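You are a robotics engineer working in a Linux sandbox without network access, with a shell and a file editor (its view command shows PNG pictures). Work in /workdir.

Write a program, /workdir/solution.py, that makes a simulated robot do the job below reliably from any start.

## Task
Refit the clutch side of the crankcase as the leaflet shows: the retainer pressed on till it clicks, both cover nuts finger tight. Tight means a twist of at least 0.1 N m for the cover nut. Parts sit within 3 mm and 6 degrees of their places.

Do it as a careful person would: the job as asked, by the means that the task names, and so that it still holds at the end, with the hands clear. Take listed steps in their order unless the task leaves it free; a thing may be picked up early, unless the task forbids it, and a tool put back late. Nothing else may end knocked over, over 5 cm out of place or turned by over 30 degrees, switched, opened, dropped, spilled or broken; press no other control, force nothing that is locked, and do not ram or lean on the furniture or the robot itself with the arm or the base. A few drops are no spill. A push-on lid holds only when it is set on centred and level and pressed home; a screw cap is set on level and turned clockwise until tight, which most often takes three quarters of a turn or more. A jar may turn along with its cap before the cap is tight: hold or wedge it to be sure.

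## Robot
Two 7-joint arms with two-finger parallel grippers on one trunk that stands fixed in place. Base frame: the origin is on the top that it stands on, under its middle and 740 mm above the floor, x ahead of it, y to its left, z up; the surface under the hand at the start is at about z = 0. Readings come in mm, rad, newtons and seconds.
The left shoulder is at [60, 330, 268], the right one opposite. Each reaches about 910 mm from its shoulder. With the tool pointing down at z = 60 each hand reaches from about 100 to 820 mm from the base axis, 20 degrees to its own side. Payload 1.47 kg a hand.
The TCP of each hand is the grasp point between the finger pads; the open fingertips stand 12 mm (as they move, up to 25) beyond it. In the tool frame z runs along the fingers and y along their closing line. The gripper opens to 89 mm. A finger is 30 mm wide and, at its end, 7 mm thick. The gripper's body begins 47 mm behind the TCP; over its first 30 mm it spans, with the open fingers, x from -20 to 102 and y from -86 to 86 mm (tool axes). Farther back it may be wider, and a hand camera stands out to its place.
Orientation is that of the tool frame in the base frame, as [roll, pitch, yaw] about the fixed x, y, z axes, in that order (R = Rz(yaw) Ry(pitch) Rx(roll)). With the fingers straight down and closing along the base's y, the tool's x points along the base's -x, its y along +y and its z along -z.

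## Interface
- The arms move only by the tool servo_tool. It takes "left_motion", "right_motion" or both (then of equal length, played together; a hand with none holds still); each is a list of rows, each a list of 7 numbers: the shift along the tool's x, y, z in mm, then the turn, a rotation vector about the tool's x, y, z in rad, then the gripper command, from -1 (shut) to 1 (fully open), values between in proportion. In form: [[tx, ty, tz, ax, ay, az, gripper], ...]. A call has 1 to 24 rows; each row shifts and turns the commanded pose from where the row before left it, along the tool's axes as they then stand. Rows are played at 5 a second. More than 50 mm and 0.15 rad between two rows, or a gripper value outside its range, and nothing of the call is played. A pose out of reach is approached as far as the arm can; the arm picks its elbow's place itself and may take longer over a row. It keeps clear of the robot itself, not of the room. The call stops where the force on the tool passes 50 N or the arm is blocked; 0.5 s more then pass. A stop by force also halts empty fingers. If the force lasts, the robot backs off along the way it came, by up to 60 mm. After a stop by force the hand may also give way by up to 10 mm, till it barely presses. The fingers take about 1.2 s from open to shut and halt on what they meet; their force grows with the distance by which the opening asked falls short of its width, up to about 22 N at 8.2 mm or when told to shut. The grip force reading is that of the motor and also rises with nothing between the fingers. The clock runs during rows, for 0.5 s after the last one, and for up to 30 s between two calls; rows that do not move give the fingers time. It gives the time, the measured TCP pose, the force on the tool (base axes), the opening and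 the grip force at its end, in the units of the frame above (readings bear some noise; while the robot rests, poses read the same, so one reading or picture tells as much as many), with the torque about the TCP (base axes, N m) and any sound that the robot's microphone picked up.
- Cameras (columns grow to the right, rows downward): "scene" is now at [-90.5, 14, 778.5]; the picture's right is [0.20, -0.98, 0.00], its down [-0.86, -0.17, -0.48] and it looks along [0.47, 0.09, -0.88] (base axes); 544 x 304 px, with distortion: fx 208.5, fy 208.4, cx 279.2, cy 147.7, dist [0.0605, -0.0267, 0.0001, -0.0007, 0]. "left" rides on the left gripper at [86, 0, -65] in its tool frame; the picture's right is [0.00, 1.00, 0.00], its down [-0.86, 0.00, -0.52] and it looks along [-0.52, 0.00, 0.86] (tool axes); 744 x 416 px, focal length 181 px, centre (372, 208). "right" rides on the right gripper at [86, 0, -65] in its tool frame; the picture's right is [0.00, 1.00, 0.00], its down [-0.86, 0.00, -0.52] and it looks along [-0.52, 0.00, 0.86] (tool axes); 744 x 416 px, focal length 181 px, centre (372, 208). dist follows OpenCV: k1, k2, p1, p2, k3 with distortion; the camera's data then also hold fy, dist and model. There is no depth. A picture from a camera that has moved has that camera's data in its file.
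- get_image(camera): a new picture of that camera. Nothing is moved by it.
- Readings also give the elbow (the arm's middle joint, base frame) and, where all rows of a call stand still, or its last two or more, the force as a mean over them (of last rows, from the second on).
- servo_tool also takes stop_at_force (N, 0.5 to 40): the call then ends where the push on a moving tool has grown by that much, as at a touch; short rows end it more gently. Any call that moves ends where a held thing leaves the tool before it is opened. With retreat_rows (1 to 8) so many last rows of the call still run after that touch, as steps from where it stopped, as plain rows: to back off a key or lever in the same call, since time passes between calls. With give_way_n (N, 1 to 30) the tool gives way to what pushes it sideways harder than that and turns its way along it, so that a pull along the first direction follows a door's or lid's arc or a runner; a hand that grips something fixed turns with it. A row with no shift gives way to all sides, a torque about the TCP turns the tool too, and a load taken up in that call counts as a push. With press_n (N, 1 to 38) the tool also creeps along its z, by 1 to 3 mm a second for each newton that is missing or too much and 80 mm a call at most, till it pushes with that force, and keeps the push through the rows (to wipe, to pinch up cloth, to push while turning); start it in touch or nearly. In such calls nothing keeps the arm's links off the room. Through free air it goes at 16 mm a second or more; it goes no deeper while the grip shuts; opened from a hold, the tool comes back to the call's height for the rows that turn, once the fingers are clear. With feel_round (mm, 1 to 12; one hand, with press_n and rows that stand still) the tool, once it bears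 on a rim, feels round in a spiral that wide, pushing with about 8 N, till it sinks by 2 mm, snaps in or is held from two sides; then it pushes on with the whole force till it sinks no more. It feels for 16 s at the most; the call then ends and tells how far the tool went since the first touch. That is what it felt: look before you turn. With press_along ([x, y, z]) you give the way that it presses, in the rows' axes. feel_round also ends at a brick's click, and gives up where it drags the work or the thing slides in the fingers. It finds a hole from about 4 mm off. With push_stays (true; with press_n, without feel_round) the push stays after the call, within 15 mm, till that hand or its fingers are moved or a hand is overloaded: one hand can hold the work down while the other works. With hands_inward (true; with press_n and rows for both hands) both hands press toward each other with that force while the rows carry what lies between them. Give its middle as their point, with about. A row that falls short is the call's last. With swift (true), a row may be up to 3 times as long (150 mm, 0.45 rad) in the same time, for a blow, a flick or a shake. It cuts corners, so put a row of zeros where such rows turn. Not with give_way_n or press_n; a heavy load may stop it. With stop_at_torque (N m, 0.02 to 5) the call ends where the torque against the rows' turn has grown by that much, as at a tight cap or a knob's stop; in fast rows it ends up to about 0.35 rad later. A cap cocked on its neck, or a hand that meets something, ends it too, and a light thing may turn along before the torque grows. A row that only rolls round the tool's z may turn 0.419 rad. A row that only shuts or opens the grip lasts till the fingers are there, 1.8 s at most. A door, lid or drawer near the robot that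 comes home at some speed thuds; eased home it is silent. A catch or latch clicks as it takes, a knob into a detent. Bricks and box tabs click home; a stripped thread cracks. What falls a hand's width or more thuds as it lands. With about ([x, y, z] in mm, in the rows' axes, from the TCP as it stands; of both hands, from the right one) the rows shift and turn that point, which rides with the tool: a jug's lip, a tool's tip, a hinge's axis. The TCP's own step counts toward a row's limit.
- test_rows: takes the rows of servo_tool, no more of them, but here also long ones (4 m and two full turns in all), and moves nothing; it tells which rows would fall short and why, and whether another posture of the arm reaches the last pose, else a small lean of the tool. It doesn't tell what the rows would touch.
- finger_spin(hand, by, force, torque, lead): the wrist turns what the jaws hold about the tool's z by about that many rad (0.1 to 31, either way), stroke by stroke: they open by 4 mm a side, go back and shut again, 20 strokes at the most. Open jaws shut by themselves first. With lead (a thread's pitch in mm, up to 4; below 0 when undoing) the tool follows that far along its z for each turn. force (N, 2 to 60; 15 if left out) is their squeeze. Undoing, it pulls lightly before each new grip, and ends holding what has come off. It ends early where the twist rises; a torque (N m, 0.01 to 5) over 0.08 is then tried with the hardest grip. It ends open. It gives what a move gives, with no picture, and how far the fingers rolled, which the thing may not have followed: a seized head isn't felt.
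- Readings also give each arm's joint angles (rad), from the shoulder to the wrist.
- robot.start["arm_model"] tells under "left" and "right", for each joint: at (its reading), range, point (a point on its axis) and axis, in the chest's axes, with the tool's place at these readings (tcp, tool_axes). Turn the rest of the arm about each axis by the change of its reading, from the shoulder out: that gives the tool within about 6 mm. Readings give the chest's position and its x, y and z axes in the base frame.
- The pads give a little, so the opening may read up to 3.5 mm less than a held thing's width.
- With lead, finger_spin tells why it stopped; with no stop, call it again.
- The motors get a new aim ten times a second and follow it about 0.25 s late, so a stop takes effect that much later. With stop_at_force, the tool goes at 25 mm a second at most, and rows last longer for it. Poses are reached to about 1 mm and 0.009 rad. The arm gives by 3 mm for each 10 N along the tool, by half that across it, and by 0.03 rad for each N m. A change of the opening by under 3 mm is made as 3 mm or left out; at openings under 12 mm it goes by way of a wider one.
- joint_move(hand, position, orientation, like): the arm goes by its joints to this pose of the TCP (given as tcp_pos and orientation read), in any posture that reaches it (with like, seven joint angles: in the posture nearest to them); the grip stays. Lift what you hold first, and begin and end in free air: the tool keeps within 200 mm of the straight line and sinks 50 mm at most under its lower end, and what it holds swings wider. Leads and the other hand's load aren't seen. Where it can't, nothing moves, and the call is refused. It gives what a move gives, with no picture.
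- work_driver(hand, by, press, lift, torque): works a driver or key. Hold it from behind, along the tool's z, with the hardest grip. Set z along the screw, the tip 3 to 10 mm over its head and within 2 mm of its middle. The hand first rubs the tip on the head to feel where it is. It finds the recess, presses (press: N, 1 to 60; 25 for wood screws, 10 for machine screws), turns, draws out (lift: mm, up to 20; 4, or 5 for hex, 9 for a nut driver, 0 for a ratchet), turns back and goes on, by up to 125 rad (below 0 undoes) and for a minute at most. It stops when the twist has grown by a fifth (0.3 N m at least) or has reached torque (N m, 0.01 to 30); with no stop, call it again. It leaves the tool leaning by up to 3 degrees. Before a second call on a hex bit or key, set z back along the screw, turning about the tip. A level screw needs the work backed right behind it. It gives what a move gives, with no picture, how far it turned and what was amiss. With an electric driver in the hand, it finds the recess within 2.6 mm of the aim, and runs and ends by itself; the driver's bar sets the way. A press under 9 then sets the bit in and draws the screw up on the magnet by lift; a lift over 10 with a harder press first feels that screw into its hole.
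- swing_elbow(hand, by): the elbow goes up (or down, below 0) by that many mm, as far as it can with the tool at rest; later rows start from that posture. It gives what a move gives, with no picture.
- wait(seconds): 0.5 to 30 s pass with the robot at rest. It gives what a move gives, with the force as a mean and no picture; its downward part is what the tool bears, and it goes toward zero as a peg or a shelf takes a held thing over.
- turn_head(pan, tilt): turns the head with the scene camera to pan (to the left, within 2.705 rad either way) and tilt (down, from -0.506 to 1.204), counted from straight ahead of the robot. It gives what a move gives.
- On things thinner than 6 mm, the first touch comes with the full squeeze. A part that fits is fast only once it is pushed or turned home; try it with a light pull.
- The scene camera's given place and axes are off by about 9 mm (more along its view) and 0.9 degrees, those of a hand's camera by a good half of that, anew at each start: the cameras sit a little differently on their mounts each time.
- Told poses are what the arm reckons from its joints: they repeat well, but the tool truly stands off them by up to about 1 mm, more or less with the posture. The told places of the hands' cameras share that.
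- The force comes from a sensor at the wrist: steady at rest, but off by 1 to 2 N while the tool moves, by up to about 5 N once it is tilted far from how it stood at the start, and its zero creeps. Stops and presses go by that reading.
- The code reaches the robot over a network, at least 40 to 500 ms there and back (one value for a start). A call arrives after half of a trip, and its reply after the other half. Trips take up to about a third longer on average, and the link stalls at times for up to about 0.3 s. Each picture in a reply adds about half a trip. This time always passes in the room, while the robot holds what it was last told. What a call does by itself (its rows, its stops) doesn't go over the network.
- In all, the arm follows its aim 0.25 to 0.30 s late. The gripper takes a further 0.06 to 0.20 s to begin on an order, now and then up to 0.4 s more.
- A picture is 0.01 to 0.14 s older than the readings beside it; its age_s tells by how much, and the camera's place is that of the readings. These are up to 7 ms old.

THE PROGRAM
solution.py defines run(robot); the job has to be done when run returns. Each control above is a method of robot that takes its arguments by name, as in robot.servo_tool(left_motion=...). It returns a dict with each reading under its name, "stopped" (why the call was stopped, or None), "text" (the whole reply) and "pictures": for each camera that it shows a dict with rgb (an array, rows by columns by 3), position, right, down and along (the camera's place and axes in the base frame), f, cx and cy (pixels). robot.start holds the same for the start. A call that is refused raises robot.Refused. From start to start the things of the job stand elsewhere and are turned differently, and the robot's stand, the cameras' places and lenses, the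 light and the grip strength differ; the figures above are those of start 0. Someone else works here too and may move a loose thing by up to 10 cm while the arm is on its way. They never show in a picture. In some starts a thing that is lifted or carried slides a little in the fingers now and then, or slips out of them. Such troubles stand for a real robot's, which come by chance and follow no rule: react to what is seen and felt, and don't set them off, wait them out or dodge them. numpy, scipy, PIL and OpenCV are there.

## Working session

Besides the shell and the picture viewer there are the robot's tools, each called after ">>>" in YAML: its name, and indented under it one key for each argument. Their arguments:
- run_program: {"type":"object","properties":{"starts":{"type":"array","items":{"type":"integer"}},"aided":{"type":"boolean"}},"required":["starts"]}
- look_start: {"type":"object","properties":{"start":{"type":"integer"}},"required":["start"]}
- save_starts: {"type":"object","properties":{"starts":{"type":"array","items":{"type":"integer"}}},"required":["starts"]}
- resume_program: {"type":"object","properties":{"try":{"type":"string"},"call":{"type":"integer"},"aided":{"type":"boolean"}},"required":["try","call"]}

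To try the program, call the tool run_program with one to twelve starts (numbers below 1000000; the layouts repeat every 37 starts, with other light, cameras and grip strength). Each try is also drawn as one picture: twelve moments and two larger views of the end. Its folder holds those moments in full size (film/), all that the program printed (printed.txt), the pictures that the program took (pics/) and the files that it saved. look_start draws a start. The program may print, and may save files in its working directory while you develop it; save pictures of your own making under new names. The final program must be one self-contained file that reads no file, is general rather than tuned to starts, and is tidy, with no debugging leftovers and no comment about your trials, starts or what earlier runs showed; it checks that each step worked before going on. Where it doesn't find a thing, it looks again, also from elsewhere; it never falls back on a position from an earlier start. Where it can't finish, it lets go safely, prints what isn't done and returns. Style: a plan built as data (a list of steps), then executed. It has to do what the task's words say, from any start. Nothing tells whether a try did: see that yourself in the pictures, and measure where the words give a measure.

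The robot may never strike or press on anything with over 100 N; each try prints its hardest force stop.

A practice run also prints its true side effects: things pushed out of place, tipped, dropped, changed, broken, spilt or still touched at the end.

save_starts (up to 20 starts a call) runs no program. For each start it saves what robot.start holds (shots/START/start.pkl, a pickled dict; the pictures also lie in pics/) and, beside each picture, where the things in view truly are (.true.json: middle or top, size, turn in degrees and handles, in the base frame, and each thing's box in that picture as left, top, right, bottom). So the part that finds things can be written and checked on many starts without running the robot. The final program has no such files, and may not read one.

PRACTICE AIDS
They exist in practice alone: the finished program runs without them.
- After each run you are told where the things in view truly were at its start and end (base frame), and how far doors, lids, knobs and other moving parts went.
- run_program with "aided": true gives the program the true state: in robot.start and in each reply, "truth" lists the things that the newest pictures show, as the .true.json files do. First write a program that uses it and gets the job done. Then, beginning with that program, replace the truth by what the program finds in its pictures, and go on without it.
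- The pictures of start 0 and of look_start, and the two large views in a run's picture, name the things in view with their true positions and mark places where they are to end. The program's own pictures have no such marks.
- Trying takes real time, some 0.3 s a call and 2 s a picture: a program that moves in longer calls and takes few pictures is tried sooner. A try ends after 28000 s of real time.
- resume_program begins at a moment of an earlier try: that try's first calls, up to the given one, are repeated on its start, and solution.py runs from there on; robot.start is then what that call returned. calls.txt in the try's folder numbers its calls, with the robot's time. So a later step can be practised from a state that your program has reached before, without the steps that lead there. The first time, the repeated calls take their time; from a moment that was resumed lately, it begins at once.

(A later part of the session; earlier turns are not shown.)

```bash
cd /workdir/dev; cat p1_geom.py p2_shapes.py p3_vision.py
```

```text
from dataclasses import dataclass
from functools import lru_cache
from typing import Callable

import cv2
import numpy as np
from scipy import ndimage, optimize
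from scipy.spatial.transform import Rotation

UP = np.array([0.0, 0.0, 1.0])


# ---------------------------------------------------------------- poses (4 x 4, mm)

def frame(at=(0, 0, 0), turn=(0, 0, 0)):
    """The pose with its origin at `at`, turned by a rotation vector or matrix."""
    pose = np.eye(4)
    turn = np.asarray(turn, float)
    pose[:3, :3] = turn if turn.ndim == 2 else cv2.Rodrigues(turn)[0]
    pose[:3, 3] = at
    return pose


def inverse(pose):
    return frame(-pose[:3, :3].T @ pose[:3, 3], pose[:3, :3].T)


def carry(pose, points):
    return np.asarray(points, float) @ pose[:3, :3].T + pose[:3, 3]


def nudged(pose, step):
    """The pose shifted by step[:3] and turned about its origin by step[3:], in the outer axes."""
    return frame(pose[:3, 3] + step[:3], frame(turn=step[3:6])[:3, :3] @ pose[:3, :3])


def shifted(pose, by):
    pose = pose.copy()
    pose[..., :3, 3] += by
    return pose


def rotvec(matrix):
    return Rotation.from_matrix(matrix[:3, :3]).as_rotvec()


def heading(vector):
    return float(np.arctan2(vector[1], vector[0]))


def tilt_of(pose):
    return float(np.arccos(np.clip(pose[2, 2], -1, 1)))


def wrap(angle, period=2 * np.pi):
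    return (angle + period / 2) % period - period / 2


def norm(vector):
    return np.linalg.norm(vector, axis=-1)


def polygon(radius, sides, at=(0, 0), phase=0.0):
    angle = phase + np.arange(sides) * 2 * np.pi / sides
    return np.c_[np.cos(angle), np.sin(angle)] * radius + at


def rectangle(x0, x1, y0, y1):
    return np.array([(x1, y0), (x1, y1), (x0, y1), (x0, y0)], float)


def mirrored(half):
    """A counter-clockwise outline from its corners at y > 0, given by falling x."""
    return np.array(list(half) + [(x, -y) for x, y in reversed(half)], float)


# ---------------------------------------------------------------- shapes

class Shape:
    """The edges that a camera sees of a thing, and the convex solids that hide them."""

    def __init__(self, pitch):
        self.pitch = pitch
        self.edges = np.zeros((0, 7))        # point, tangent, shade
        self.flanks = np.zeros((0, 4))       # point on a round solid's axis, radius
        self.solids = []                     # outline, foot, top
        self._faces = None

    def _add(self, points, tangents, z, dark):
        rows = np.zeros((len(points), 7))
        rows[:, :2], rows[:, 2], rows[:, 3:5], rows[:, 6] = points, z, tangents, dark
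        self.edges = np.vstack([self.edges, rows])
        return self

    def line(self, a, b, z, dark=0, gap=0.0):
        a, b = np.asarray(a, float), np.asarray(b, float)
        length = norm(b - a)
        if length <= 2 * gap:
            return self
        count = max(1, round((length - 2 * gap) / self.pitch))
        along = gap + (np.arange(count) + 0.5) / count * (length - 2 * gap)
        return self._add(a + np.outer(along, b - a) / length, (b - a) / length, z, dark)

    def outline(self, corners, z, dark=0, gap=0.0):
        for a, b in zip(corners, np.roll(corners, -1, axis=0)):
            self.line(a, b, z, dark, gap)
        return self

    def circle(self, radius, z, at=(0, 0), dark=0, count=None, arc=(0, 2 * np.pi)):
        count = count or max(8, round((arc[1] - arc[0]) * radius / self.pitch))
        angle = arc[0] + (np.arange(count) + 0.5) / count * (arc[1] - arc[0])
        out = np.c_[np.cos(angle), np.sin(angle)]
        return self._add(out * radius + at, out[:, ::-1] * (-1, 1), z, dark)

    def post(self, at, foot, top):
        count = round((top - foot) / self.pitch)
        heights = foot + (np.arange(count) + 0.5) / count * (top - foot)
        self.edges = np.vstack([self.edges, [(*at, z, 0, 0, 1, 0) for z in heights]])
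        return self

    def block(self, corners, foot, top):
        self.solids.append((np.asarray(corners, float), foot, top))
        return self

    def rod(self, radius, foot, top, at=(0, 0), flanks=True, solid=True):
        count = round((top - foot) / self.pitch) if flanks else 0
        rows = [(*at, foot + (k + 0.5) / count * (top - foot), radius) for k in range(count)]
        self.flanks = np.vstack([self.flanks, np.reshape(rows, (-1, 4))])
        return self.block(polygon(radius, 16, at), foot, top) if solid else self

    def faces(self):
        """Per solid: the outward normals of its faces, and their distances from the origin."""
        if self._faces is None:
            most = max(len(corners) for corners, _, _ in self.solids) + 2
            self._faces = np.zeros((len(self.solids), most, 4))
            for faces, (corners, foot, top) in zip(self._faces, self.solids):
                side = np.roll(corners, -1, axis=0) - corners
                out = side[:, ::-1] * (1, -1) / norm(side)[:, None]
                faces[:] = (0, 0, 1, top)
                faces[:len(out) + 1] = np.r_[np.c_[out, 0 * out[:, 0], (out * corners).sum(1)], [(0, 0, -1, -foot)]]
        return self._faces[..., :3], self._faces[..., 3]

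    def hides(self, points, eye, skin=0.3):
        """Which of the points a solid hides from the eye; all in the shape's frame."""
        out, limit = self.faces()
        heights = out @ points.T
        rate = (out @ eye)[..., None] - heights
        when = (limit[..., None] - skin - heights) / np.where(np.abs(rate) < 1e-9, 1e-9, rate)
        return (np.where(rate <= -1e-9, when, 0).max(1) < np.where(rate > -1e-9, when, 1).min(1)).any(0)

    def seen_from(self, eye):
        """The edges that show from the eye, with the flanks of the round solids."""
        rows = [self.edges]
        toward = eye[:2] - self.flanks[:, :2]
        across = np.c_[-toward[:, 1], toward[:, 0]] / (norm(toward)[:, None] + 1e-9)
        steep = norm(toward) < 0.2 * np.abs(eye[2] - self.flanks[:, 2])
        for side in (1, -1):
            flank = np.zeros((len(toward), 7))
            flank[:, :3], flank[:, 5] = self.flanks[:, :3], 1
            flank[:, :2] += side * across * self.flanks[:, 3:]
            rows.append(flank[~steep])
        rows = np.vstack(rows)
        return rows[self.shows(rows, eye)]

    def shows(self, rows, eye):
        side_in_view = np.cross(eye - rows[:, :3], rows[:, 3:6])[:, 2] > 0
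        return ~self.hides(rows[:, :3], eye) & ~(side_in_view & (np.abs(rows[:, 6]) == 2))

    def corners(self):
        return np.vstack([np.c_[corners, np.full(len(corners), z)]
                          for corners, foot, top in self.solids for z in (foot, top)])
from p1_geom import *
#---
# Shades of an edge: the outline's inside is DARK or LIGHT against its outside. Twice that
# marks an edge that shows only against the background, not against its own side face.
DARK, LIGHT = 1, -1
STUDS = (70.0, 110.0)
BASE_PLATE = mirrored([(180, 70), (-90, 70)])
DECK = mirrored([(145, 36), (36.5, 55.7), (-43, 55.7), (-65.8, 30.8)])
PAD = mirrored([(137.9, 23.6), (48.4, 30.5)])
LEDGE = mirrored([(-49.9, 28.9), (-64.2, 28.9)])
BOLTS = [(x, y) for x in (-78, 168) for y in (-58, 58)]
COVER_OUTLINE = np.array([(135, -20.1), (135, 20.1), (25.2, 44.2), (-63.1, 50.2),
                          (-63.1, -23.9), (-37.1, -48), (15, -48)])
SIDE_PLATE = mirrored([(44.9, 20), (-43, 28)])
PAGE, PAGE_LEAN = rectangle(-210, 210, 0, 297), np.radians(60)


def crankcase():
    """Origin on the bench under the crankshaft, x toward the studs."""
    shape = Shape(3.5)
    shape.block(BASE_PLATE, 1, 7).outline(BASE_PLATE, 7, 2 * DARK, 2).outline(BASE_PLATE, 1, DARK, 2)
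    shape.block(DECK, 7, 50.7).outline(DECK, 50.7, 2 * LIGHT, 10)
    shape.block(PAD, 51, 69.3).outline(PAD, 69.3, gap=6)
    shape.block(LEDGE, 51, 70.8).outline(LEDGE, 70.8, gap=2)
    shape.outline(rectangle(57.2, 94.9, 12.1, 15.3), 70.1, DARK, 0.5)
    for at in BOLTS:
        shape.circle(8.1, 9.2, at, LIGHT, 14)
    for at in ((-45, -42), (-45, 44), (42, -44), (42, 45)):
        shape.circle(3.3, 54.8, at, DARK, 12)
    for start in np.arange(3) * 2 * np.pi / 3:
        shape.circle(26.8, 63.2, dark=DARK, count=14, arc=(start + 0.25, start + 1.84))
        shape.circle(16.7, 63.6, dark=DARK, count=7, arc=(start + 0.4, start + 1.7))
    shape.rod(26.7, 51, 63.2, flanks=False).rod(5.9, 66, 79).rod(3.8, 79, 84.2, flanks=False)
    for x in STUDS:
        shape.rod(3.6, 72, 84, (x, 0)).rod(3.9, 87, 102.5, (x, 0))
    return shape


def crankcase_bulk():
    """All of the crankcase that a finger could meet."""
    shape = Shape(1).block(BASE_PLATE, 0, 8).block((DECK - (40, 0)) * (1.01, 1.04) + (40, 0), 8, 52)
    shape.block(PAD, 52, 70).block(LEDGE, 52, 72).block(rectangle(79, 104, -61, -40), 15, 43)
    for at in BOLTS:
        shape.rod(8, 8, 14, at, False)
    for x in STUDS:
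        shape.rod(4, 70, 103, (x, 0), False)
    return shape.rod(27, 52, 63, flanks=False).rod(12, 52, 66, flanks=False).rod(6, 66, 85, flanks=False)


def leaflet_bulk():
    """Origin under the middle of the page's lower edge, y toward the back."""
    shape = Shape(1)
    for front in np.arange(0, 150, 6.0):
        shape.block(rectangle(-211, 211, front - 2, 195), 0, min(8 + (front + 6) * np.tan(PAGE_LEAN), 266))
    return shape


def needle_bearing():
    shape = Shape(1.4).rod(7.6, 0, 13.9)
    return shape.circle(7.85, 13.8, dark=LIGHT).circle(6.1, 13.8, dark=DARK).circle(7.8, 0).circle(5.95, 0)


def clutch_drum():
    shape = Shape(2.0).rod(29.9, 0, 13.8).circle(28.9, 13.8).circle(29.9, 0, dark=DARK)
    shape.rod(10.3, 13.8, 25, flanks=False).circle(8.2, 25, dark=DARK, count=30)
    for angle in np.arange(6) * np.pi / 3:
        spline = carry(frame(turn=UP * angle), [(10.9, -0.8, 0), (12.7, -0.8, 0), (12.7, 0.8, 0), (10.9, 0.8, 0)])
        shape.circle(10.4, 25, dark=LIGHT, count=4, arc=(angle + 0.25, angle + 0.8))
        for a, b in zip(spline[:-1, :2], spline[1:, :2]):
            shape.line(a, b, 25, LIGHT)
    return shape


def rim_sprocket():
    shape = Shape(1.6).rod(18, 0, 8.8, solid=False).circle(18, 8.3, dark=2 * DARK).circle(18, 1, dark=DARK)
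    for angle in np.arange(6) * np.pi / 3:
        turn = frame(turn=UP * angle)[:2, :2].T
        bore = np.array([(13.3, -2.9), (13.3, 2.9), (11.7, 2.6), (8.1, 8.8), (9.2, 10.1)]) @ turn
        shape.block(np.array([(13.3, -2.9), (17.6, -3.8), (17.6, 3.8), (13.3, 2.9)]) @ turn, 0, 8.5)
        shape.block(np.array([(11.7, 2.6), (17.6, 3.8), (15.6, 9), (12.1, 13.3), (8.1, 8.8)]) @ turn, 0, 8.5)
        for a, b in zip(bore, bore[1:]):
            shape.line(b, a, 8.5, 2 * DARK).line(b, a, 0.2, DARK)
    return shape


def retainer():
    shape = Shape(1.6).rod(12.5, 0, 1.2, flanks=False).circle(12.5, 1.2)
    return shape.rod(7.4, 1.2, 9.6).circle(7.1, 9.6).circle(7.5, 1.2)


def side_plate():
    shape = Shape(2.5).block(SIDE_PLATE, 0, 2).outline(SIDE_PLATE, 2, gap=5)
    return shape.circle(4.2, 2, (-20, 0), count=14).circle(4.2, 2, (20, 0), count=14)


def sprocket_cover():
    """Origin under the middle of the boss."""
    shape = Shape(3.5).block(COVER_OUTLINE, 0, 22.5).outline(COVER_OUTLINE, 22.5, gap=5).outline(COVER_OUTLINE, 0, gap=5)
    shape.rod(25.1, 22.5, 33.4, flanks=False).circle(25.1, 33.4).circle(17.8, 34.6, dark=DARK)
    for x in STUDS:
        shape.circle(4.25, 22.5, (x, 0), DARK, 14)
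    return shape


def cover_nut():
    head = polygon(7.1, 6, phase=np.pi / 6)
    shape = Shape(1.2).rod(8.3, 0, 1.2, flanks=False).circle(8.3, 1.2, dark=LIGHT)
    for corner in head:
        shape.post(corner, 3, 10)
    shape.block(head, 1.2, 11.8).outline(head, 11.8, LIGHT, 0.6)
    return shape.circle(3.85, 11.8, dark=DARK).circle(3.85, 0).circle(8.3, 0, count=20)
from p2_shapes import *
#---
# ---------------------------------------------------------------- pictures

MOUNT = frame((86.1, 0, -64.8), Rotation.from_euler("xyz", (-0.5436, 0, np.pi / 2)).as_matrix())


def tip_reach(opening):
    """How far the fingertips stand beyond the TCP at this opening."""
    return float(np.sqrt(55.0 ** 2 - (opening / 2 - 8.5) ** 2) - 29.6)


def gripper_shape(opening):
    """Fingers, links and body in the tool's frame, as far as the camera sees them."""
    shape, tip, half = Shape(1), tip_reach(opening), opening / 2
    for side in (1, -1):
        for wide, outer, back, front in ((15, 7, 17, 0), (15, 12, 38, 17), (16, 20, 50, 38), (16, 36, 80, 50)):
            y = sorted((side * (half - 0.5), side * (half + outer)))
            shape.block([(wide, y[0]), (wide, y[1]), (-wide, y[1]), (-wide, y[0])], tip - back, tip - front + 0.5)
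    return shape.block(mirrored([(20, 60), (-20, 60)]), -150, -44)


class Shot:
    """A hand camera's picture. `hand.eye` corrects the camera's told place on its mount."""

    def __init__(self, hand, picture, opening):
        self.hand, self.focal = hand, picture["f"]
        self.centre = np.array([picture["cx"], picture["cy"]]) - 0.5
        axes = np.array([picture["right"], picture["down"], picture["along"]]).T
        self.told = frame(picture["position"], Rotation.from_matrix(axes).as_matrix())
        self.tool = self.told @ inverse(MOUNT)
        self.rgb = np.asarray(picture["rgb"], np.float32)
        self.size = np.array(self.rgb.shape[1::-1])
        self.gripper = gripper_shape(opening)
        self.screens = []                    # shapes, with their poses, that may be in the way

    @property
    def camera(self):
        return self.told @ self.hand.eye

    def pixels(self, points, camera=None):
        local = carry(inverse(self.camera if camera is None else camera), points)
        return local[..., :2] / np.maximum(local[..., 2:], 1.0) * self.focal + self.centre

    def tints(self, points):
        """Green against red, green against blue and brightness, as logarithms, less `hand.grey`."""
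        pixels = self.pixels(points)
        light = np.log(sample(self.rgb, pixels.reshape(len(pixels), -1, 2)).reshape(points.shape) + 12)
        return light @ np.array([(-1, 0, 1 / 3), (1, 1, 1 / 3), (0, -1, 1 / 3)], np.float32) - self.hand.grey

    def open_to(self, points, of=None):
        """Which points (of some shape) are in the picture with nothing else in front of them."""
        pixels, eye = self.pixels(points), self.camera[:3, 3]
        free = ((pixels > 3) & (pixels < self.size - 4)).all(-1)
        for shape, pose in [(self.gripper, self.tool)] + self.screens:
            if shape is not of:
                into = inverse(pose)
                free[free] = ~shape.hides(carry(into, points[free]), carry(into, eye))
        return free

    def edges(self, shape, pose):
        """The edges in view: points in the shape's frame, inward normals in the picture, shades."""
        rows = shape.seen_from(carry(inverse(pose), self.camera[:3, 3]))
        rows = rows[self.open_to(carry(pose, rows[:, :3]), shape)]
        along = self.pixels(carry(pose, rows[:, :3] + 0.1 * rows[:, 3:6])) - self.pixels(carry(pose, rows[:, :3]))
        along /= norm(along)[:, None] + 1e-9
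        from_above = (self.camera[:3, 3] - carry(pose, rows[:, :3])) @ pose[:3, 2] > 0
        return rows[:, :3], along[:, ::-1] * (1, -1), np.sign(rows[:, 6]) * from_above

    @lru_cache(maxsize=9)
    def field(self, blur):
        """Per pixel: the direction of the edge there (as a double angle) and the way to the light."""
        smooth = cv2.GaussianBlur(np.sqrt(self.rgb + 8) * 20, (0, 0), 0.6 + 0.2 * blur)
        gx, gy = cv2.Sobel(smooth, -1, 1, 0) / 8, cv2.Sobel(smooth, -1, 0, 1) / 8
        xx, yy, xy = (gx * gx).mean(2), (gy * gy).mean(2), (gx * gy).mean(2)
        power = xx + yy + 16
        field = np.dstack([(xx - yy) / power, 2 * xy / power, gx.mean(2) / power ** 0.5, gy.mean(2) / power ** 0.5])
        return cv2.GaussianBlur(field, (0, 0), blur) if blur else field

    def nearest_edges(self, pixels, normals, shades, span):
        """Offset along each normal to the best edge within `span` pixels, and its strength."""
        steps = np.arange(-span - 1.5, span + 1.6, 0.5)
        line = pixels[:, None] + steps[:, None] * normals[:, None]
        aside = (normals[:, ::-1] * (-0.7, 0.7))[:, None]
        profile = sum(sample(self.rgb, line + k * aside, cv2.INTER_CUBIC) for k in (-1, 0, 1)) / 3
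        slope, steps = profile[:, 2:] - profile[:, :-2], steps[1:-1]
        size = np.sqrt((slope ** 2).mean(2))
        wrong = shades[:, None] * slope.mean(2) > 0.5 * size
        peaks = (size[:, 1:-1] >= size[:, 2:]) & (size[:, 1:-1] > size[:, :-2]) & ~wrong[:, 1:-1]
        merit = peaks * size[:, 1:-1] * np.exp(-(steps[1:-1] / span) ** 2)
        best, row = merit.argmax(1) + 1, np.arange(len(pixels))
        before, peak, after = (size[row, best + k] for k in (-1, 0, 1))
        offset = steps[best] + 0.25 * (before - after) / np.minimum(before - 2 * peak + after, -1e-6)
        return np.clip(offset, -span - 1, span + 1), np.clip((peak - 3) / 14, 0, 1) * (merit.max(1) > 0)


def sample(image, pixels, how=cv2.INTER_LINEAR):
    return cv2.remap(image, np.asarray(pixels, np.float32), None, how)


def agreement(shape, pose, shots, shifts=((0, 0, 0),), blur=0):
    """For each shift of the pose, how well the shape's edges agree with the pictures (up to 1)."""
    total, count = np.zeros(len(shifts)), 0.1 * len(shape.edges)
    for shot in shots:
        points, normals, shades = shot.edges(shape, pose)
        if len(points):
            into = inverse(shot.camera)
            x, y, z = (np.float32(carry(into @ pose, points).T[:, None])
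                       + np.float32(into[:3, :3] @ np.transpose(shifts))[..., None])
            scale, (cx, cy) = np.float32(shot.focal) / np.maximum(z, 1), np.float32(shot.centre)
            field = cv2.remap(shot.field(blur), x * scale + cx, y * scale + cy, cv2.INTER_LINEAR)
            (nx, ny), lined = normals.T, np.where(shades != 0, 0.6, 1)
            expected = np.c_[lined * (nx * nx - ny * ny), lined * 2 * nx * ny, -0.4 * shades[:, None] * normals]
            total += field.reshape(len(shifts), -1) @ np.float32(expected.ravel())
            count += len(points)
    return total / count


def square_of_shifts(half, step):
    ticks = np.arange(-round(half / step), round(half / step) + 1) * step
    return np.array([(x, y, 0.0) for x in ticks for y in ticks])


def best_match(shape, poses, shots, shifts, blur, keep=1):
    """The poses that agree best with the pictures, each at its best shift."""
    found = []
    for pose in poses:
        scores = agreement(shape, pose, shots, shifts, blur)
        found.append((scores.max(), shifted(pose, shifts[scores.argmax()])))
    return sorted(found, key=lambda match: -match[0])[:keep]


def adjust(shape, shots, place, spread, spans):
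    """Least squares on the edges. place(x) gives the shape's pose and the cameras' poses for
    the unknowns x, which are expected to be zero to within `spread`."""
    spread = np.asarray(spread, float)
    free, x = np.flatnonzero(spread), np.zeros(len(spread))
    for span in spans:
        pose, cameras = place(x)
        targets = []
        for k, shot in enumerate(shots):
            points, normals, shades = shot.edges(shape, pose)
            if len(points):
                pixels = shot.pixels(carry(pose, points), cameras[k])
                offset, weight = shot.nearest_edges(pixels, normals, shades, span)
                targets.append((k, points, normals, (pixels * normals).sum(1) + offset, weight))
        if not targets:
            break

        def misses(x):
            pose, cameras = place(x)
            return np.concatenate([(shots[k].pixels(carry(pose, points), cameras[k]) * normals).sum(1) - aim
                                   for k, points, normals, aim, _ in targets])

        strength, miss = np.concatenate([target[4] for target in targets]), misses(x)
        slopes = np.array([misses(x + 0.01 * spread * (np.arange(len(x)) == k)) - miss for k in free]).T / 0.01
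        step = np.zeros(len(free))
        for _ in range(3):
            weight = strength / (1 + ((miss + slopes @ step) / (0.3 * span)) ** 2)
            step = -np.linalg.solve(slopes.T @ (slopes * weight[:, None]) + np.eye(len(free)),
                                    slopes.T @ (weight * miss) + x[free] / spread[free])
        x[free] += step * spread[free]
    return x


def refine(shape, pose, shots, spread, spans=(2.5, 2, 1.5, 1.5)):
    """The pose fitted to the pictures; `spread` bounds its shifts and turns in base axes."""
    cameras = [shot.camera for shot in shots]
    return nudged(pose, adjust(shape, shots, lambda x: (nudged(pose, x), cameras), spread, spans))


# ---------------------------------------------------------------- the crankcase

CASE = crankcase()


def top_view(shot, xs, ys, z):
    """The picture laid on the level z, and where it shows that level."""
    points = np.dstack(np.meshgrid(xs, ys, indexing="ij") + (np.full((len(xs), len(ys)), z),))
    pixels = shot.pixels(points)
    return sample(shot.rgb, pixels), ((pixels > 2) & (pixels < shot.size - 3)).all(-1)


def find_crankcase(shot):
    """Score and pose of the best match, tried at each dark disc on grey."""
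    xs, ys = np.arange(-100, 900, 3.0), np.arange(-900, 900, 3.0)
    view, seen = top_view(shot, xs, ys, 58.0)
    light = np.log(view.mean(2) + 10)
    grey = np.clip(1 - 3 * np.ptp(view, axis=2) / (view.max(2) + 10), 0, 1) * seen
    radius = 3 * np.hypot(*np.mgrid[-14:15, -14:15])
    disc, ring = ((a < radius) & (radius < b) for a, b in ((8, 24), (33, 43)))

    def mean(image, where):
        return cv2.filter2D(image, -1, where / where.sum())

    merit = (mean(light, ring) - mean(light, disc)) * mean(grey, ring) * mean(grey, disc)
    peaks = np.argwhere(merit == ndimage.maximum_filter(merit, 15))
    found = []
    for i, j in peaks[np.argsort(-merit[tuple(peaks.T)])[:5]]:
        poses = [frame((xs[i], ys[j], 0), UP * yaw) for yaw in np.radians(np.arange(0, 360, 4))]
        pose = best_match(CASE, poses, [shot], square_of_shifts(9, 3), 1.5)[0][1]
        pose = refine(CASE, pose, [shot], (10, 10, 5, 0, 0, 0.1), (3, 2, 1.5))
        found.append((agreement(CASE, pose, [shot])[0], pose))
    return max(found, key=lambda match: match[0])


def match_crankcase(shot, near):
    """The crankcase as this one picture has it, looked for around where it is expected."""
    poses = [nudged(near, np.r_[0, 0, z, 0, 0, turn]) for z in (-8, 0, 8) for turn in (-0.025, 0, 0.025)]
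    pose = best_match(CASE, poses, [shot], square_of_shifts(27, 1.8), 1.0)[0][1]
    return refine(CASE, pose, [shot], (10, 10, 8, 0.02, 0.02, 0.03), (4, 3, 2, 1.5))


def calibrate(hand, near, shots):
    """Fits the camera's place on its mount along with the crankcase, which stands on the bench."""
    near, corners = frame((*near[:2, 3], 0), UP * heading(near[:, 0])), CASE.corners()
    seen = [shot.pixels(carry(match_crankcase(shot, near), corners)) for shot in shots]
    bounds = np.r_[20, 20, 0, 0, 0, 0.05, np.repeat((6, 0.012), 3)]

    def misses(x):
        case, eye = nudged(near, x * bounds), frame(*(x * bounds)[6:].reshape(2, 3))
        off = [shot.pixels(carry(case, corners), shot.told @ eye) - aim for shot, aim in zip(shots, seen)]
        return np.r_[np.ravel(off) / 2, x]

    rough = optimize.least_squares(misses, np.zeros(12), loss="soft_l1").x * bounds

    def place(x):
        eye = frame(*(rough + x[:12])[6:].reshape(2, 3))
        return nudged(near, rough + x[:12]), [nudged(shot.told, slack) @ eye
                                              for shot, slack in zip(shots, x[12:].reshape(-1, 6))]

    hand.eye = frame(*rough[6:].reshape(2, 3))
    slack = np.tile(np.repeat((0.3, 0.001), 3), len(shots))
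    fine = rough + adjust(CASE, shots, place, np.r_[bounds, slack], (3, 2, 1.5, 1.5))[:12]
    hand.eye = frame(*fine[6:].reshape(2, 3))
    return nudged(near, fine)


# ---------------------------------------------------------------- the leaflet

PAGE_EDGES = Shape(8).block(PAGE, -4, 0).outline(PAGE, 0, LIGHT, 3)
ON_STAND = frame((0, 0, 4), (PAGE_LEAN, 0, 0))


def find_leaflet(case, shots):
    """Score and pose of the leaflet, which stands behind the crankcase and faces it."""
    poses = [case @ frame((x, y, 0), UP * yaw) @ ON_STAND for x in range(-320, 400, 80)
             for y in (160, 240, 320) for yaw in np.radians(np.arange(-21, 22, 3))]
    shifts = square_of_shifts(40, 8) @ case[:3, :3].T
    found = []
    for _, pose in best_match(PAGE_EDGES, poses, shots, shifts, 2.5, 4):
        pose = refine(PAGE_EDGES, pose, shots, (10, 10, 1, 0, 0, 0.05), (6, 4, 2))
        found.append((agreement(PAGE_EDGES, pose, shots, blur=1.0)[0], pose @ inverse(ON_STAND)))
    return max(found, key=lambda match: match[0])


# ---------------------------------------------------------------- the bench

def tint_at(points, shots):
    """The median tint of the points, or None where too few of them are in view."""
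    seen = [shot.tints(points)[shot.open_to(points)] for shot in shots]
    return np.median(np.vstack(seen), 0) if sum(map(len, seen)) > 0.2 * len(points) else None


def bench_tint(case, shots):
    return tint_at(carry(case, square_of_shifts(220, 11) * (1.6, 0.9, 0) + (50, -40, 0)), shots)


def grey_tint(case, shots):
    """The tint of the crankcase's grey deck, with the brightness of the bench."""
    deck = carry(case, [(x, y, 50) for x in range(-30, 31, 10) for y in (-42, -36, 36, 42)])
    return np.r_[tint_at(deck, shots)[:2], bench_tint(case, shots)[2]]


def find_wall(case, shots):
    """A pose on the wall behind the crankcase, where the green of the bench ends."""
    ys = np.arange(200, 900, 5.0)
    points = carry(case, np.dstack(np.meshgrid(np.arange(-600, 800, 5.0), ys, [0.0])))
    green = np.zeros(points.shape[:2], bool)
    for shot in shots:
        tint = bench_tint(case, [shot])
        if tint is not None:
            alike = norm(shot.tints(points)[..., :2] - tint[:2]) < 0.09
            green |= ndimage.binary_opening(alike, np.ones((5, 9)))
    ends = green.sum(1) < 9
    return case @ frame((0, ys[ends.argmax() if ends.any() else -1], 0))
```

```bash
cd /workdir/dev; cat p4_hand.py p5_room.py
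```

```text
from p3_vision import *
#---
# ---------------------------------------------------------------- the hands

FULL_OPENING = 89.0
WRIST_BACK, WRIST_ASIDE = 247.0, 76.0        # from the TCP to the wrist's middle
WRIST_NEAR, WRIST_FAR = 152.0, 643.0         # from the shoulder to the wrist's middle
UPPER_ARM, FOREARM, ELBOW_BULK = 297.0, 351.0, 120.0
MOST_TURN = 2.75                             # of the camera, from the arm's outer side


class Mishap(Exception):
    """Something did not go as meant; the step starts afresh."""


class Lost(Mishap):
    """A thing could not be found anywhere."""


def pointing_down(at, yaw, lean=0.0):
    """A tool pose with the camera on the side `yaw`; a lean above 0 lifts the camera."""
    return frame(at, UP * yaw) @ frame(turn=(0, -lean, 0)) @ np.diag((1.0, -1.0, -1.0, 1.0))


class Hand:
    def __init__(self, robot, name):
        self.robot, self.name = robot, name
        start = robot.start
        chest = frame(start["chest position"], np.transpose(start["chest axes"]))
        self.shoulder = carry(chest, start["arm_model"][name]["point"][1])
        self.eye, self.grey, self.offset = np.eye(4), np.zeros(3), np.zeros(3)
        self.asked, self.load = FULL_OPENING, None
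        self.wall = None                     # a pose on the wall, with y pointing into it
        self.screens = {}                    # by name: the shapes, with poses, that block the view
        self.note(start)

    def note(self, reply):
        def reading(what):
            return np.array(reply[f"{self.name}_{what}"], float)

        turn = Rotation.from_euler("xyz", reading("orientation")).as_matrix()
        self.pose = frame(reading("tcp_pos") + self.offset, turn)
        self.opening, self.force = float(reading("gripper_width")), reading("wrist_force")
        self.elbow, self.reply = reading("elbow"), reply

    def look(self):
        """A new picture; the camera's place also tells the tool's pose most exactly."""
        shot = Shot(self, self.robot.get_image(camera=self.name)["pictures"][self.name], self.opening)
        self.offset += shot.tool[:3, 3] - self.pose[:3, 3]
        self.pose = shot.tool
        shot.screens = list(self.screens.values())
        if self.load:
            shot.screens.append((self.load.part.shape, self.pose @ self.load.held))
        return shot

    def to_arm(self, poses):
        """Poses as the arm sees them: radius, bearing and height from the shoulder's axis,
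        the camera's turn from the outer side, and the tool's lean outward and sideways."""
        out = poses[..., :3, 3] - self.shoulder
        bearing = np.arctan2(out[..., 1], out[..., 0])
        x, z = poses[..., :3, 0], poses[..., :3, 2]
        level = x[..., :2] + z[..., :2] * x[..., 2:] / (1 - z[..., 2:])
        turn = wrap(np.arctan2(level[..., 1], level[..., 0]) - bearing)
        lean, way = np.arccos(np.clip(-z[..., 2], -1, 1)), np.arctan2(z[..., 1], z[..., 0]) - bearing
        return np.stack([norm(out[..., :2]), bearing, poses[..., 2, 3], turn,
                         lean * np.cos(way), lean * np.sin(way)], -1)

    def from_arm(self, state):
        radius, bearing, z, turn, outward, sideways = state
        local = frame((radius, 0, z), (sideways, -outward, 0)) @ pointing_down((0, 0, 0), turn)
        return frame((*self.shoulder[:2], 0), UP * bearing) @ local

    def wrist(self, poses):
        along = poses[..., :3, 2]
        on_axis = poses[..., :3, 3] - WRIST_BACK * along
        inward = (self.shoulder - poses[..., :3, 3]) * (1, 1, 0)
        aside = inward + (along - UP) * (inward * along).sum(-1, keepdims=True) / (along[..., 2:] - 1)
        return on_axis + WRIST_ASIDE * aside / norm(aside)[..., None]

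    def elbow_room(self, poses):
        """How far the elbow stays from the wall while it stands upright."""
        if self.wall is None:
            return np.full(len(poses), np.inf)
        out = self.wrist(poses) - self.shoulder
        span, level = norm(out), norm(out[:, :2])
        angle = np.arccos(np.clip((UPPER_ARM ** 2 + span ** 2 - FOREARM ** 2) / (2 * UPPER_ARM * span), -1, 1))
        elbow = self.shoulder + out * (UPPER_ARM * np.cos(angle + np.arctan2(out[:, 2], level)) / level)[:, None]
        return -carry(inverse(self.wall), elbow)[:, 1] - ELBOW_BULK

    def strain(self, poses):
        """About 0 for poses that the arm takes with ease, infinite for those out of reach."""
        span, turn = norm(self.wrist(poses) - self.shoulder), np.abs(self.to_arm(poses)[..., 3])
        cost = np.maximum(190 - span, 0) / 60 + np.maximum(span - 610, 0) / 50 + 0.5 * (turn / MOST_TURN) ** 2
        fits = (span > WRIST_NEAR) & (span < WRIST_FAR) & (turn < MOST_TURN) & (self.elbow_room(poses) > 15)
        return np.where(fits, cost, np.inf)

    def swing(self, start, end, tucked=False, step=30.0):
        """Poses from one to the other round the shoulder, so the wrist never winds up."""
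        states = [self.to_arm(start), self.to_arm(end)]
        if tucked:
            states[1:1] = [np.array([180, state[1], max(state[2], 220), state[3], 0, 0]) for state in states]
        poses = [start]
        for a, b in zip(states, states[1:]):
            change = np.abs(b - a)
            length = norm(np.array([change[0], change[1] * max(a[0], b[0]), change[2]]))
            turn = abs(b[1] + b[3] - a[1] - a[3]) + norm(change[4:]) + change[1] * max(norm(a[4:]), norm(b[4:]))
            count = int(max(length / step, turn / 0.135)) + 1
            poses += [self.from_arm(a + (b - a) * (k + 1) / count) for k in range(count)]
        return np.array(poses)

    def rows(self, poses):
        poses = [self.pose] + list(poses)
        steps = [inverse(a) @ b for a, b in zip(poses, poses[1:])]
        grip = float(np.clip(2 * self.asked / FULL_OPENING - 1, -1, 1))
        return [[*map(float, step[:3, 3]), *map(float, rotvec(step)), grip] for step in steps]

    def can_follow(self, poses):
        if poses is None or self.elbow_room(np.array(poses)).min() < 0:
            return False
        picked = np.unique(np.linspace(0, len(poses) - 1, 23).round().astype(int))
        try:
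            reply = self.robot.test_rows(**{self.name + "_motion": self.rows([poses[k] for k in picked])})
        except self.robot.Refused:
            return False
        return "every row is in reach" in reply["text"]

    def play(self, poses, rest=1, **options):
        """Runs through the poses and rests for some rows. Tells whether it got to the end."""
        poses = list(poses) or [self.pose]
        rows = self.rows(poses + poses[-1:] * rest)
        for first in range(0, len(rows), 24):
            self.note(self.robot.servo_tool(**{self.name + "_motion": rows[first:first + 24]}, **options))
            if self.load and not self.holds():
                raise Mishap("it slipped out of the fingers")
            if self.reply["stopped"] or "out of reach" in self.reply["text"]:
                return False
        return True

    def holds(self):
        return self.opening > self.load.width - 5 and "left the tool" not in self.reply["text"]

    def move(self, end, step=30.0, rest=1, **options):
        return self.play(straight(self.pose, end, step), rest, **options)

    def rise(self, by, **options):
        return self.move(shifted(self.pose, UP * by), **options)

    def sink(self, end, step=1.5, force=4.0):
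        """Goes gently down to a pose. Tells whether it got there without a touch."""
        return self.pose[2, 3] < end[2, 3] or self.move(end, step, stop_at_force=force)

    def set_opening(self, opening):
        self.asked = min(opening, FULL_OPENING)
        if not self.play([]):
            self.play([])

    def raise_elbow(self):
        """Brings the elbow back over the arm if it has swung out to the side."""
        across = np.cross(self.wrist(self.pose) - self.shoulder, UP)
        if abs((self.elbow - self.shoulder) @ across) > 70 * norm(across):
            self.note(self.robot.swing_elbow(hand=self.name, by=150))


def straight(start, end, step=30.0):
    shift, turn = end[:3, 3] - start[:3, 3], rotvec(end[:3, :3] @ start[:3, :3].T)
    count = int(max(norm(shift) / step, norm(turn) / 0.135)) + 1
    return [nudged(start, np.r_[shift, turn] * (k + 1) / count) for k in range(count)]
from p4_hand import *
#---
# ---------------------------------------------------------------- keeping clear

CELL, CORNER, CELLS = 2.0, np.array([-400.0, -1200.0]), (800, 1200)
MARGINS = (2, 5, 10, 15, 22)                 # by which obstacles are widened, level by level
LOWEST_FLIGHT, TOO_TALL = 42.0, 400.0


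def finger_points(opening):
    profile = ((0, 0), (3.5, 0), (7, 0), (7, 8), (12, 17), (12, 28), (20, 38), (0, 10), (0, 22))
    return np.array([(x, side * (opening / 2 + out), tip_reach(opening) - back)
                     for x in np.linspace(-15, 15, 9) for side in (1, -1) for out, back in profile])


def body_points(opening):
    half, tip = opening / 2, tip_reach(opening)
    links = [(x, side * (half + out), tip - back) for x in (-16, 0, 16) for side in (1, -1)
             for out, back in ((12, 46), (26, 54), (36, 62))]
    body = [(x, y, z) for xs, z in (((-20, 0, 20), -46), ((-38, 38), -76), ((-38, 38), -125))
            for x in xs for y in np.linspace(-54, 54, 7)]
    camera = [(x, y, z) for x, z in ((44, -47), (64, -47), (84, -47), (102, -47), (106, -70), (106, -95))
              for y in (-26, -9, 9, 26)]
    wrist = [(x, y, z) for x, y in polygon(48, 8) for z in (-170, -215, -260)]
    return np.array(links + body + camera + wrist)


def carry_all(poses, points):
    return points @ poses[:, :3, :3].transpose(0, 2, 1) + poses[:, None, :3, 3]


class Room:
    """What stands where on the bench, kept as maps of height."""

    def __init__(self, things=()):
        self.things, self._maps = dict(things), {}

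    def put(self, name, shape, pose):
        self.things[name], self._maps = (shape, pose), {}

    def remove(self, name):
        if self.things.pop(name, None):
            self._maps = {}

    def map(self, level):
        if None not in self._maps:
            solids = [carry(pose, [(*corner, z) for corner in corners for z in (foot, top)])
                      for shape, pose in self.things.values() for corners, foot, top in shape.solids]
            heights = self._maps[None] = np.zeros(CELLS, np.float32)
            for points in sorted(solids, key=lambda points: points[:, 2].max()):
                hull = cv2.convexHull(np.round((points[:, 1::-1] - CORNER[::-1]) / CELL * 16).astype(np.int32))
                cv2.fillConvexPoly(heights, hull, float(points[:, 2].max()), shift=4)
        if level not in self._maps:
            self._maps[level] = cv2.dilate(self._maps[None], disc(MARGINS[level] / CELL))
        return self._maps[level]

    def height(self, points, level=None):
        cell = np.clip(np.rint((points[..., :2] - CORNER) / CELL).astype(int), 0, np.subtract(CELLS, 1))
        return self.map(level)[cell[..., 0], cell[..., 1]]

    def gap(self, points, level):
        return (points[..., 2] - self.height(points, level)).min(-1)

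    def headroom(self, hand, poses, opening, level=0):
        """How far the hand could sink from each pose before it, or its arm, meets something."""
        wide = min(level + 2, len(MARGINS) - 1)
        wrist = hand.wrist(poses)[:, None]
        centres = wrist + np.linspace(0, 0.6, 5)[:, None] * (hand.shoulder - wrist)
        ball = np.r_[np.c_[polygon(45, 8), np.full(8, -25)], [(0, 0, -50)]]
        arm = (centres[:, :, None] + ball).reshape(len(poses), 5 * len(ball), 3)
        bulk = np.concatenate([carry_all(poses, body_points(opening)), arm], 1)
        return np.minimum(self.gap(carry_all(poses, finger_points(opening)), level), self.gap(bulk, wide) - 5)

    def effort(self, hand, poses, openings, least):
        """How hard it is to work at each pose: infinite with less than the least headroom."""
        efforts = hand.strain(poses)
        for some in np.array_split(np.flatnonzero(np.isfinite(efforts)), len(poses) // 400 + 1):
            tight, roomy = (np.min([self.headroom(hand, poses[some], opening, level) for opening in openings], 0)
                            for level in (0, 1))
            efforts[some] += np.where(tight > least, np.clip(-roomy / 4, 0, 0.8) + np.maximum(-tight / 5, 0), np.inf)
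        return efforts

    def lift_for(self, hand, poses, opening):
        """How much higher each pose has to be to be passed through at speed."""
        points = finger_points(opening)
        gap = self.headroom(hand, poses, opening, 3)
        if hand.load:
            outline = carry(hand.load.held, hand.load.part.hull)
            gap = np.minimum(gap, self.gap(carry_all(poses, outline), 4))
            points = np.vstack([points, outline])
        return np.maximum(np.maximum(14 - gap, LOWEST_FLIGHT - carry_all(poses, points)[..., 2].min(1)), 0)

    def route(self, hand, end, opening=None):
        """Poses that lead up, across and down to `end`, no higher than need be."""
        openings = {hand.opening, hand.opening if opening is None else opening}
        for tucked in (False, True):
            poses = hand.swing(hand.pose, end, tucked)
            lift = np.max([self.lift_for(hand, poses, each) for each in openings], 0)
            if lift.max() < TOO_TALL:
                break
        else:
            return None
        way = np.r_[0, np.cumsum(norm(np.diff(poses[:, :2, 3], axis=0)) + 8)]
        poses[:, 2, 3] = (poses[:, 2, 3] + lift - 0.6 * np.maximum(np.abs(way - way[:, None]) - 20, 0)).max(1)
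        corners = [hand.pose, *poses, end]
        return [pose for a, b in zip(corners, corners[1:]) if np.abs(a - b).max() > 1e-6
                for pose in straight(a, b, 40.0 if abs(a[2, 3] - b[2, 3]) < 30 else 30.0)] or [end]

    def travel(self, hand, end, opening=None, rest=1):
        """Goes to a pose in free air; the fingers take the new opening on the way."""
        route = self.route(hand, end, opening)
        if opening is not None:
            hand.asked = min(opening, FULL_OPENING)
        if route is None:
            raise Mishap("no way leads there")
        if not hand.play(route, rest):
            raise Mishap(hand.reply["stopped"] or "a pose was out of reach")
        if rest:
            hand.raise_elbow()


def disc(radius):
    ticks = np.arange(-int(radius), int(radius) + 1)
    return (np.hypot(ticks, ticks[:, None]) <= radius + 0.3).astype(np.uint8)
```

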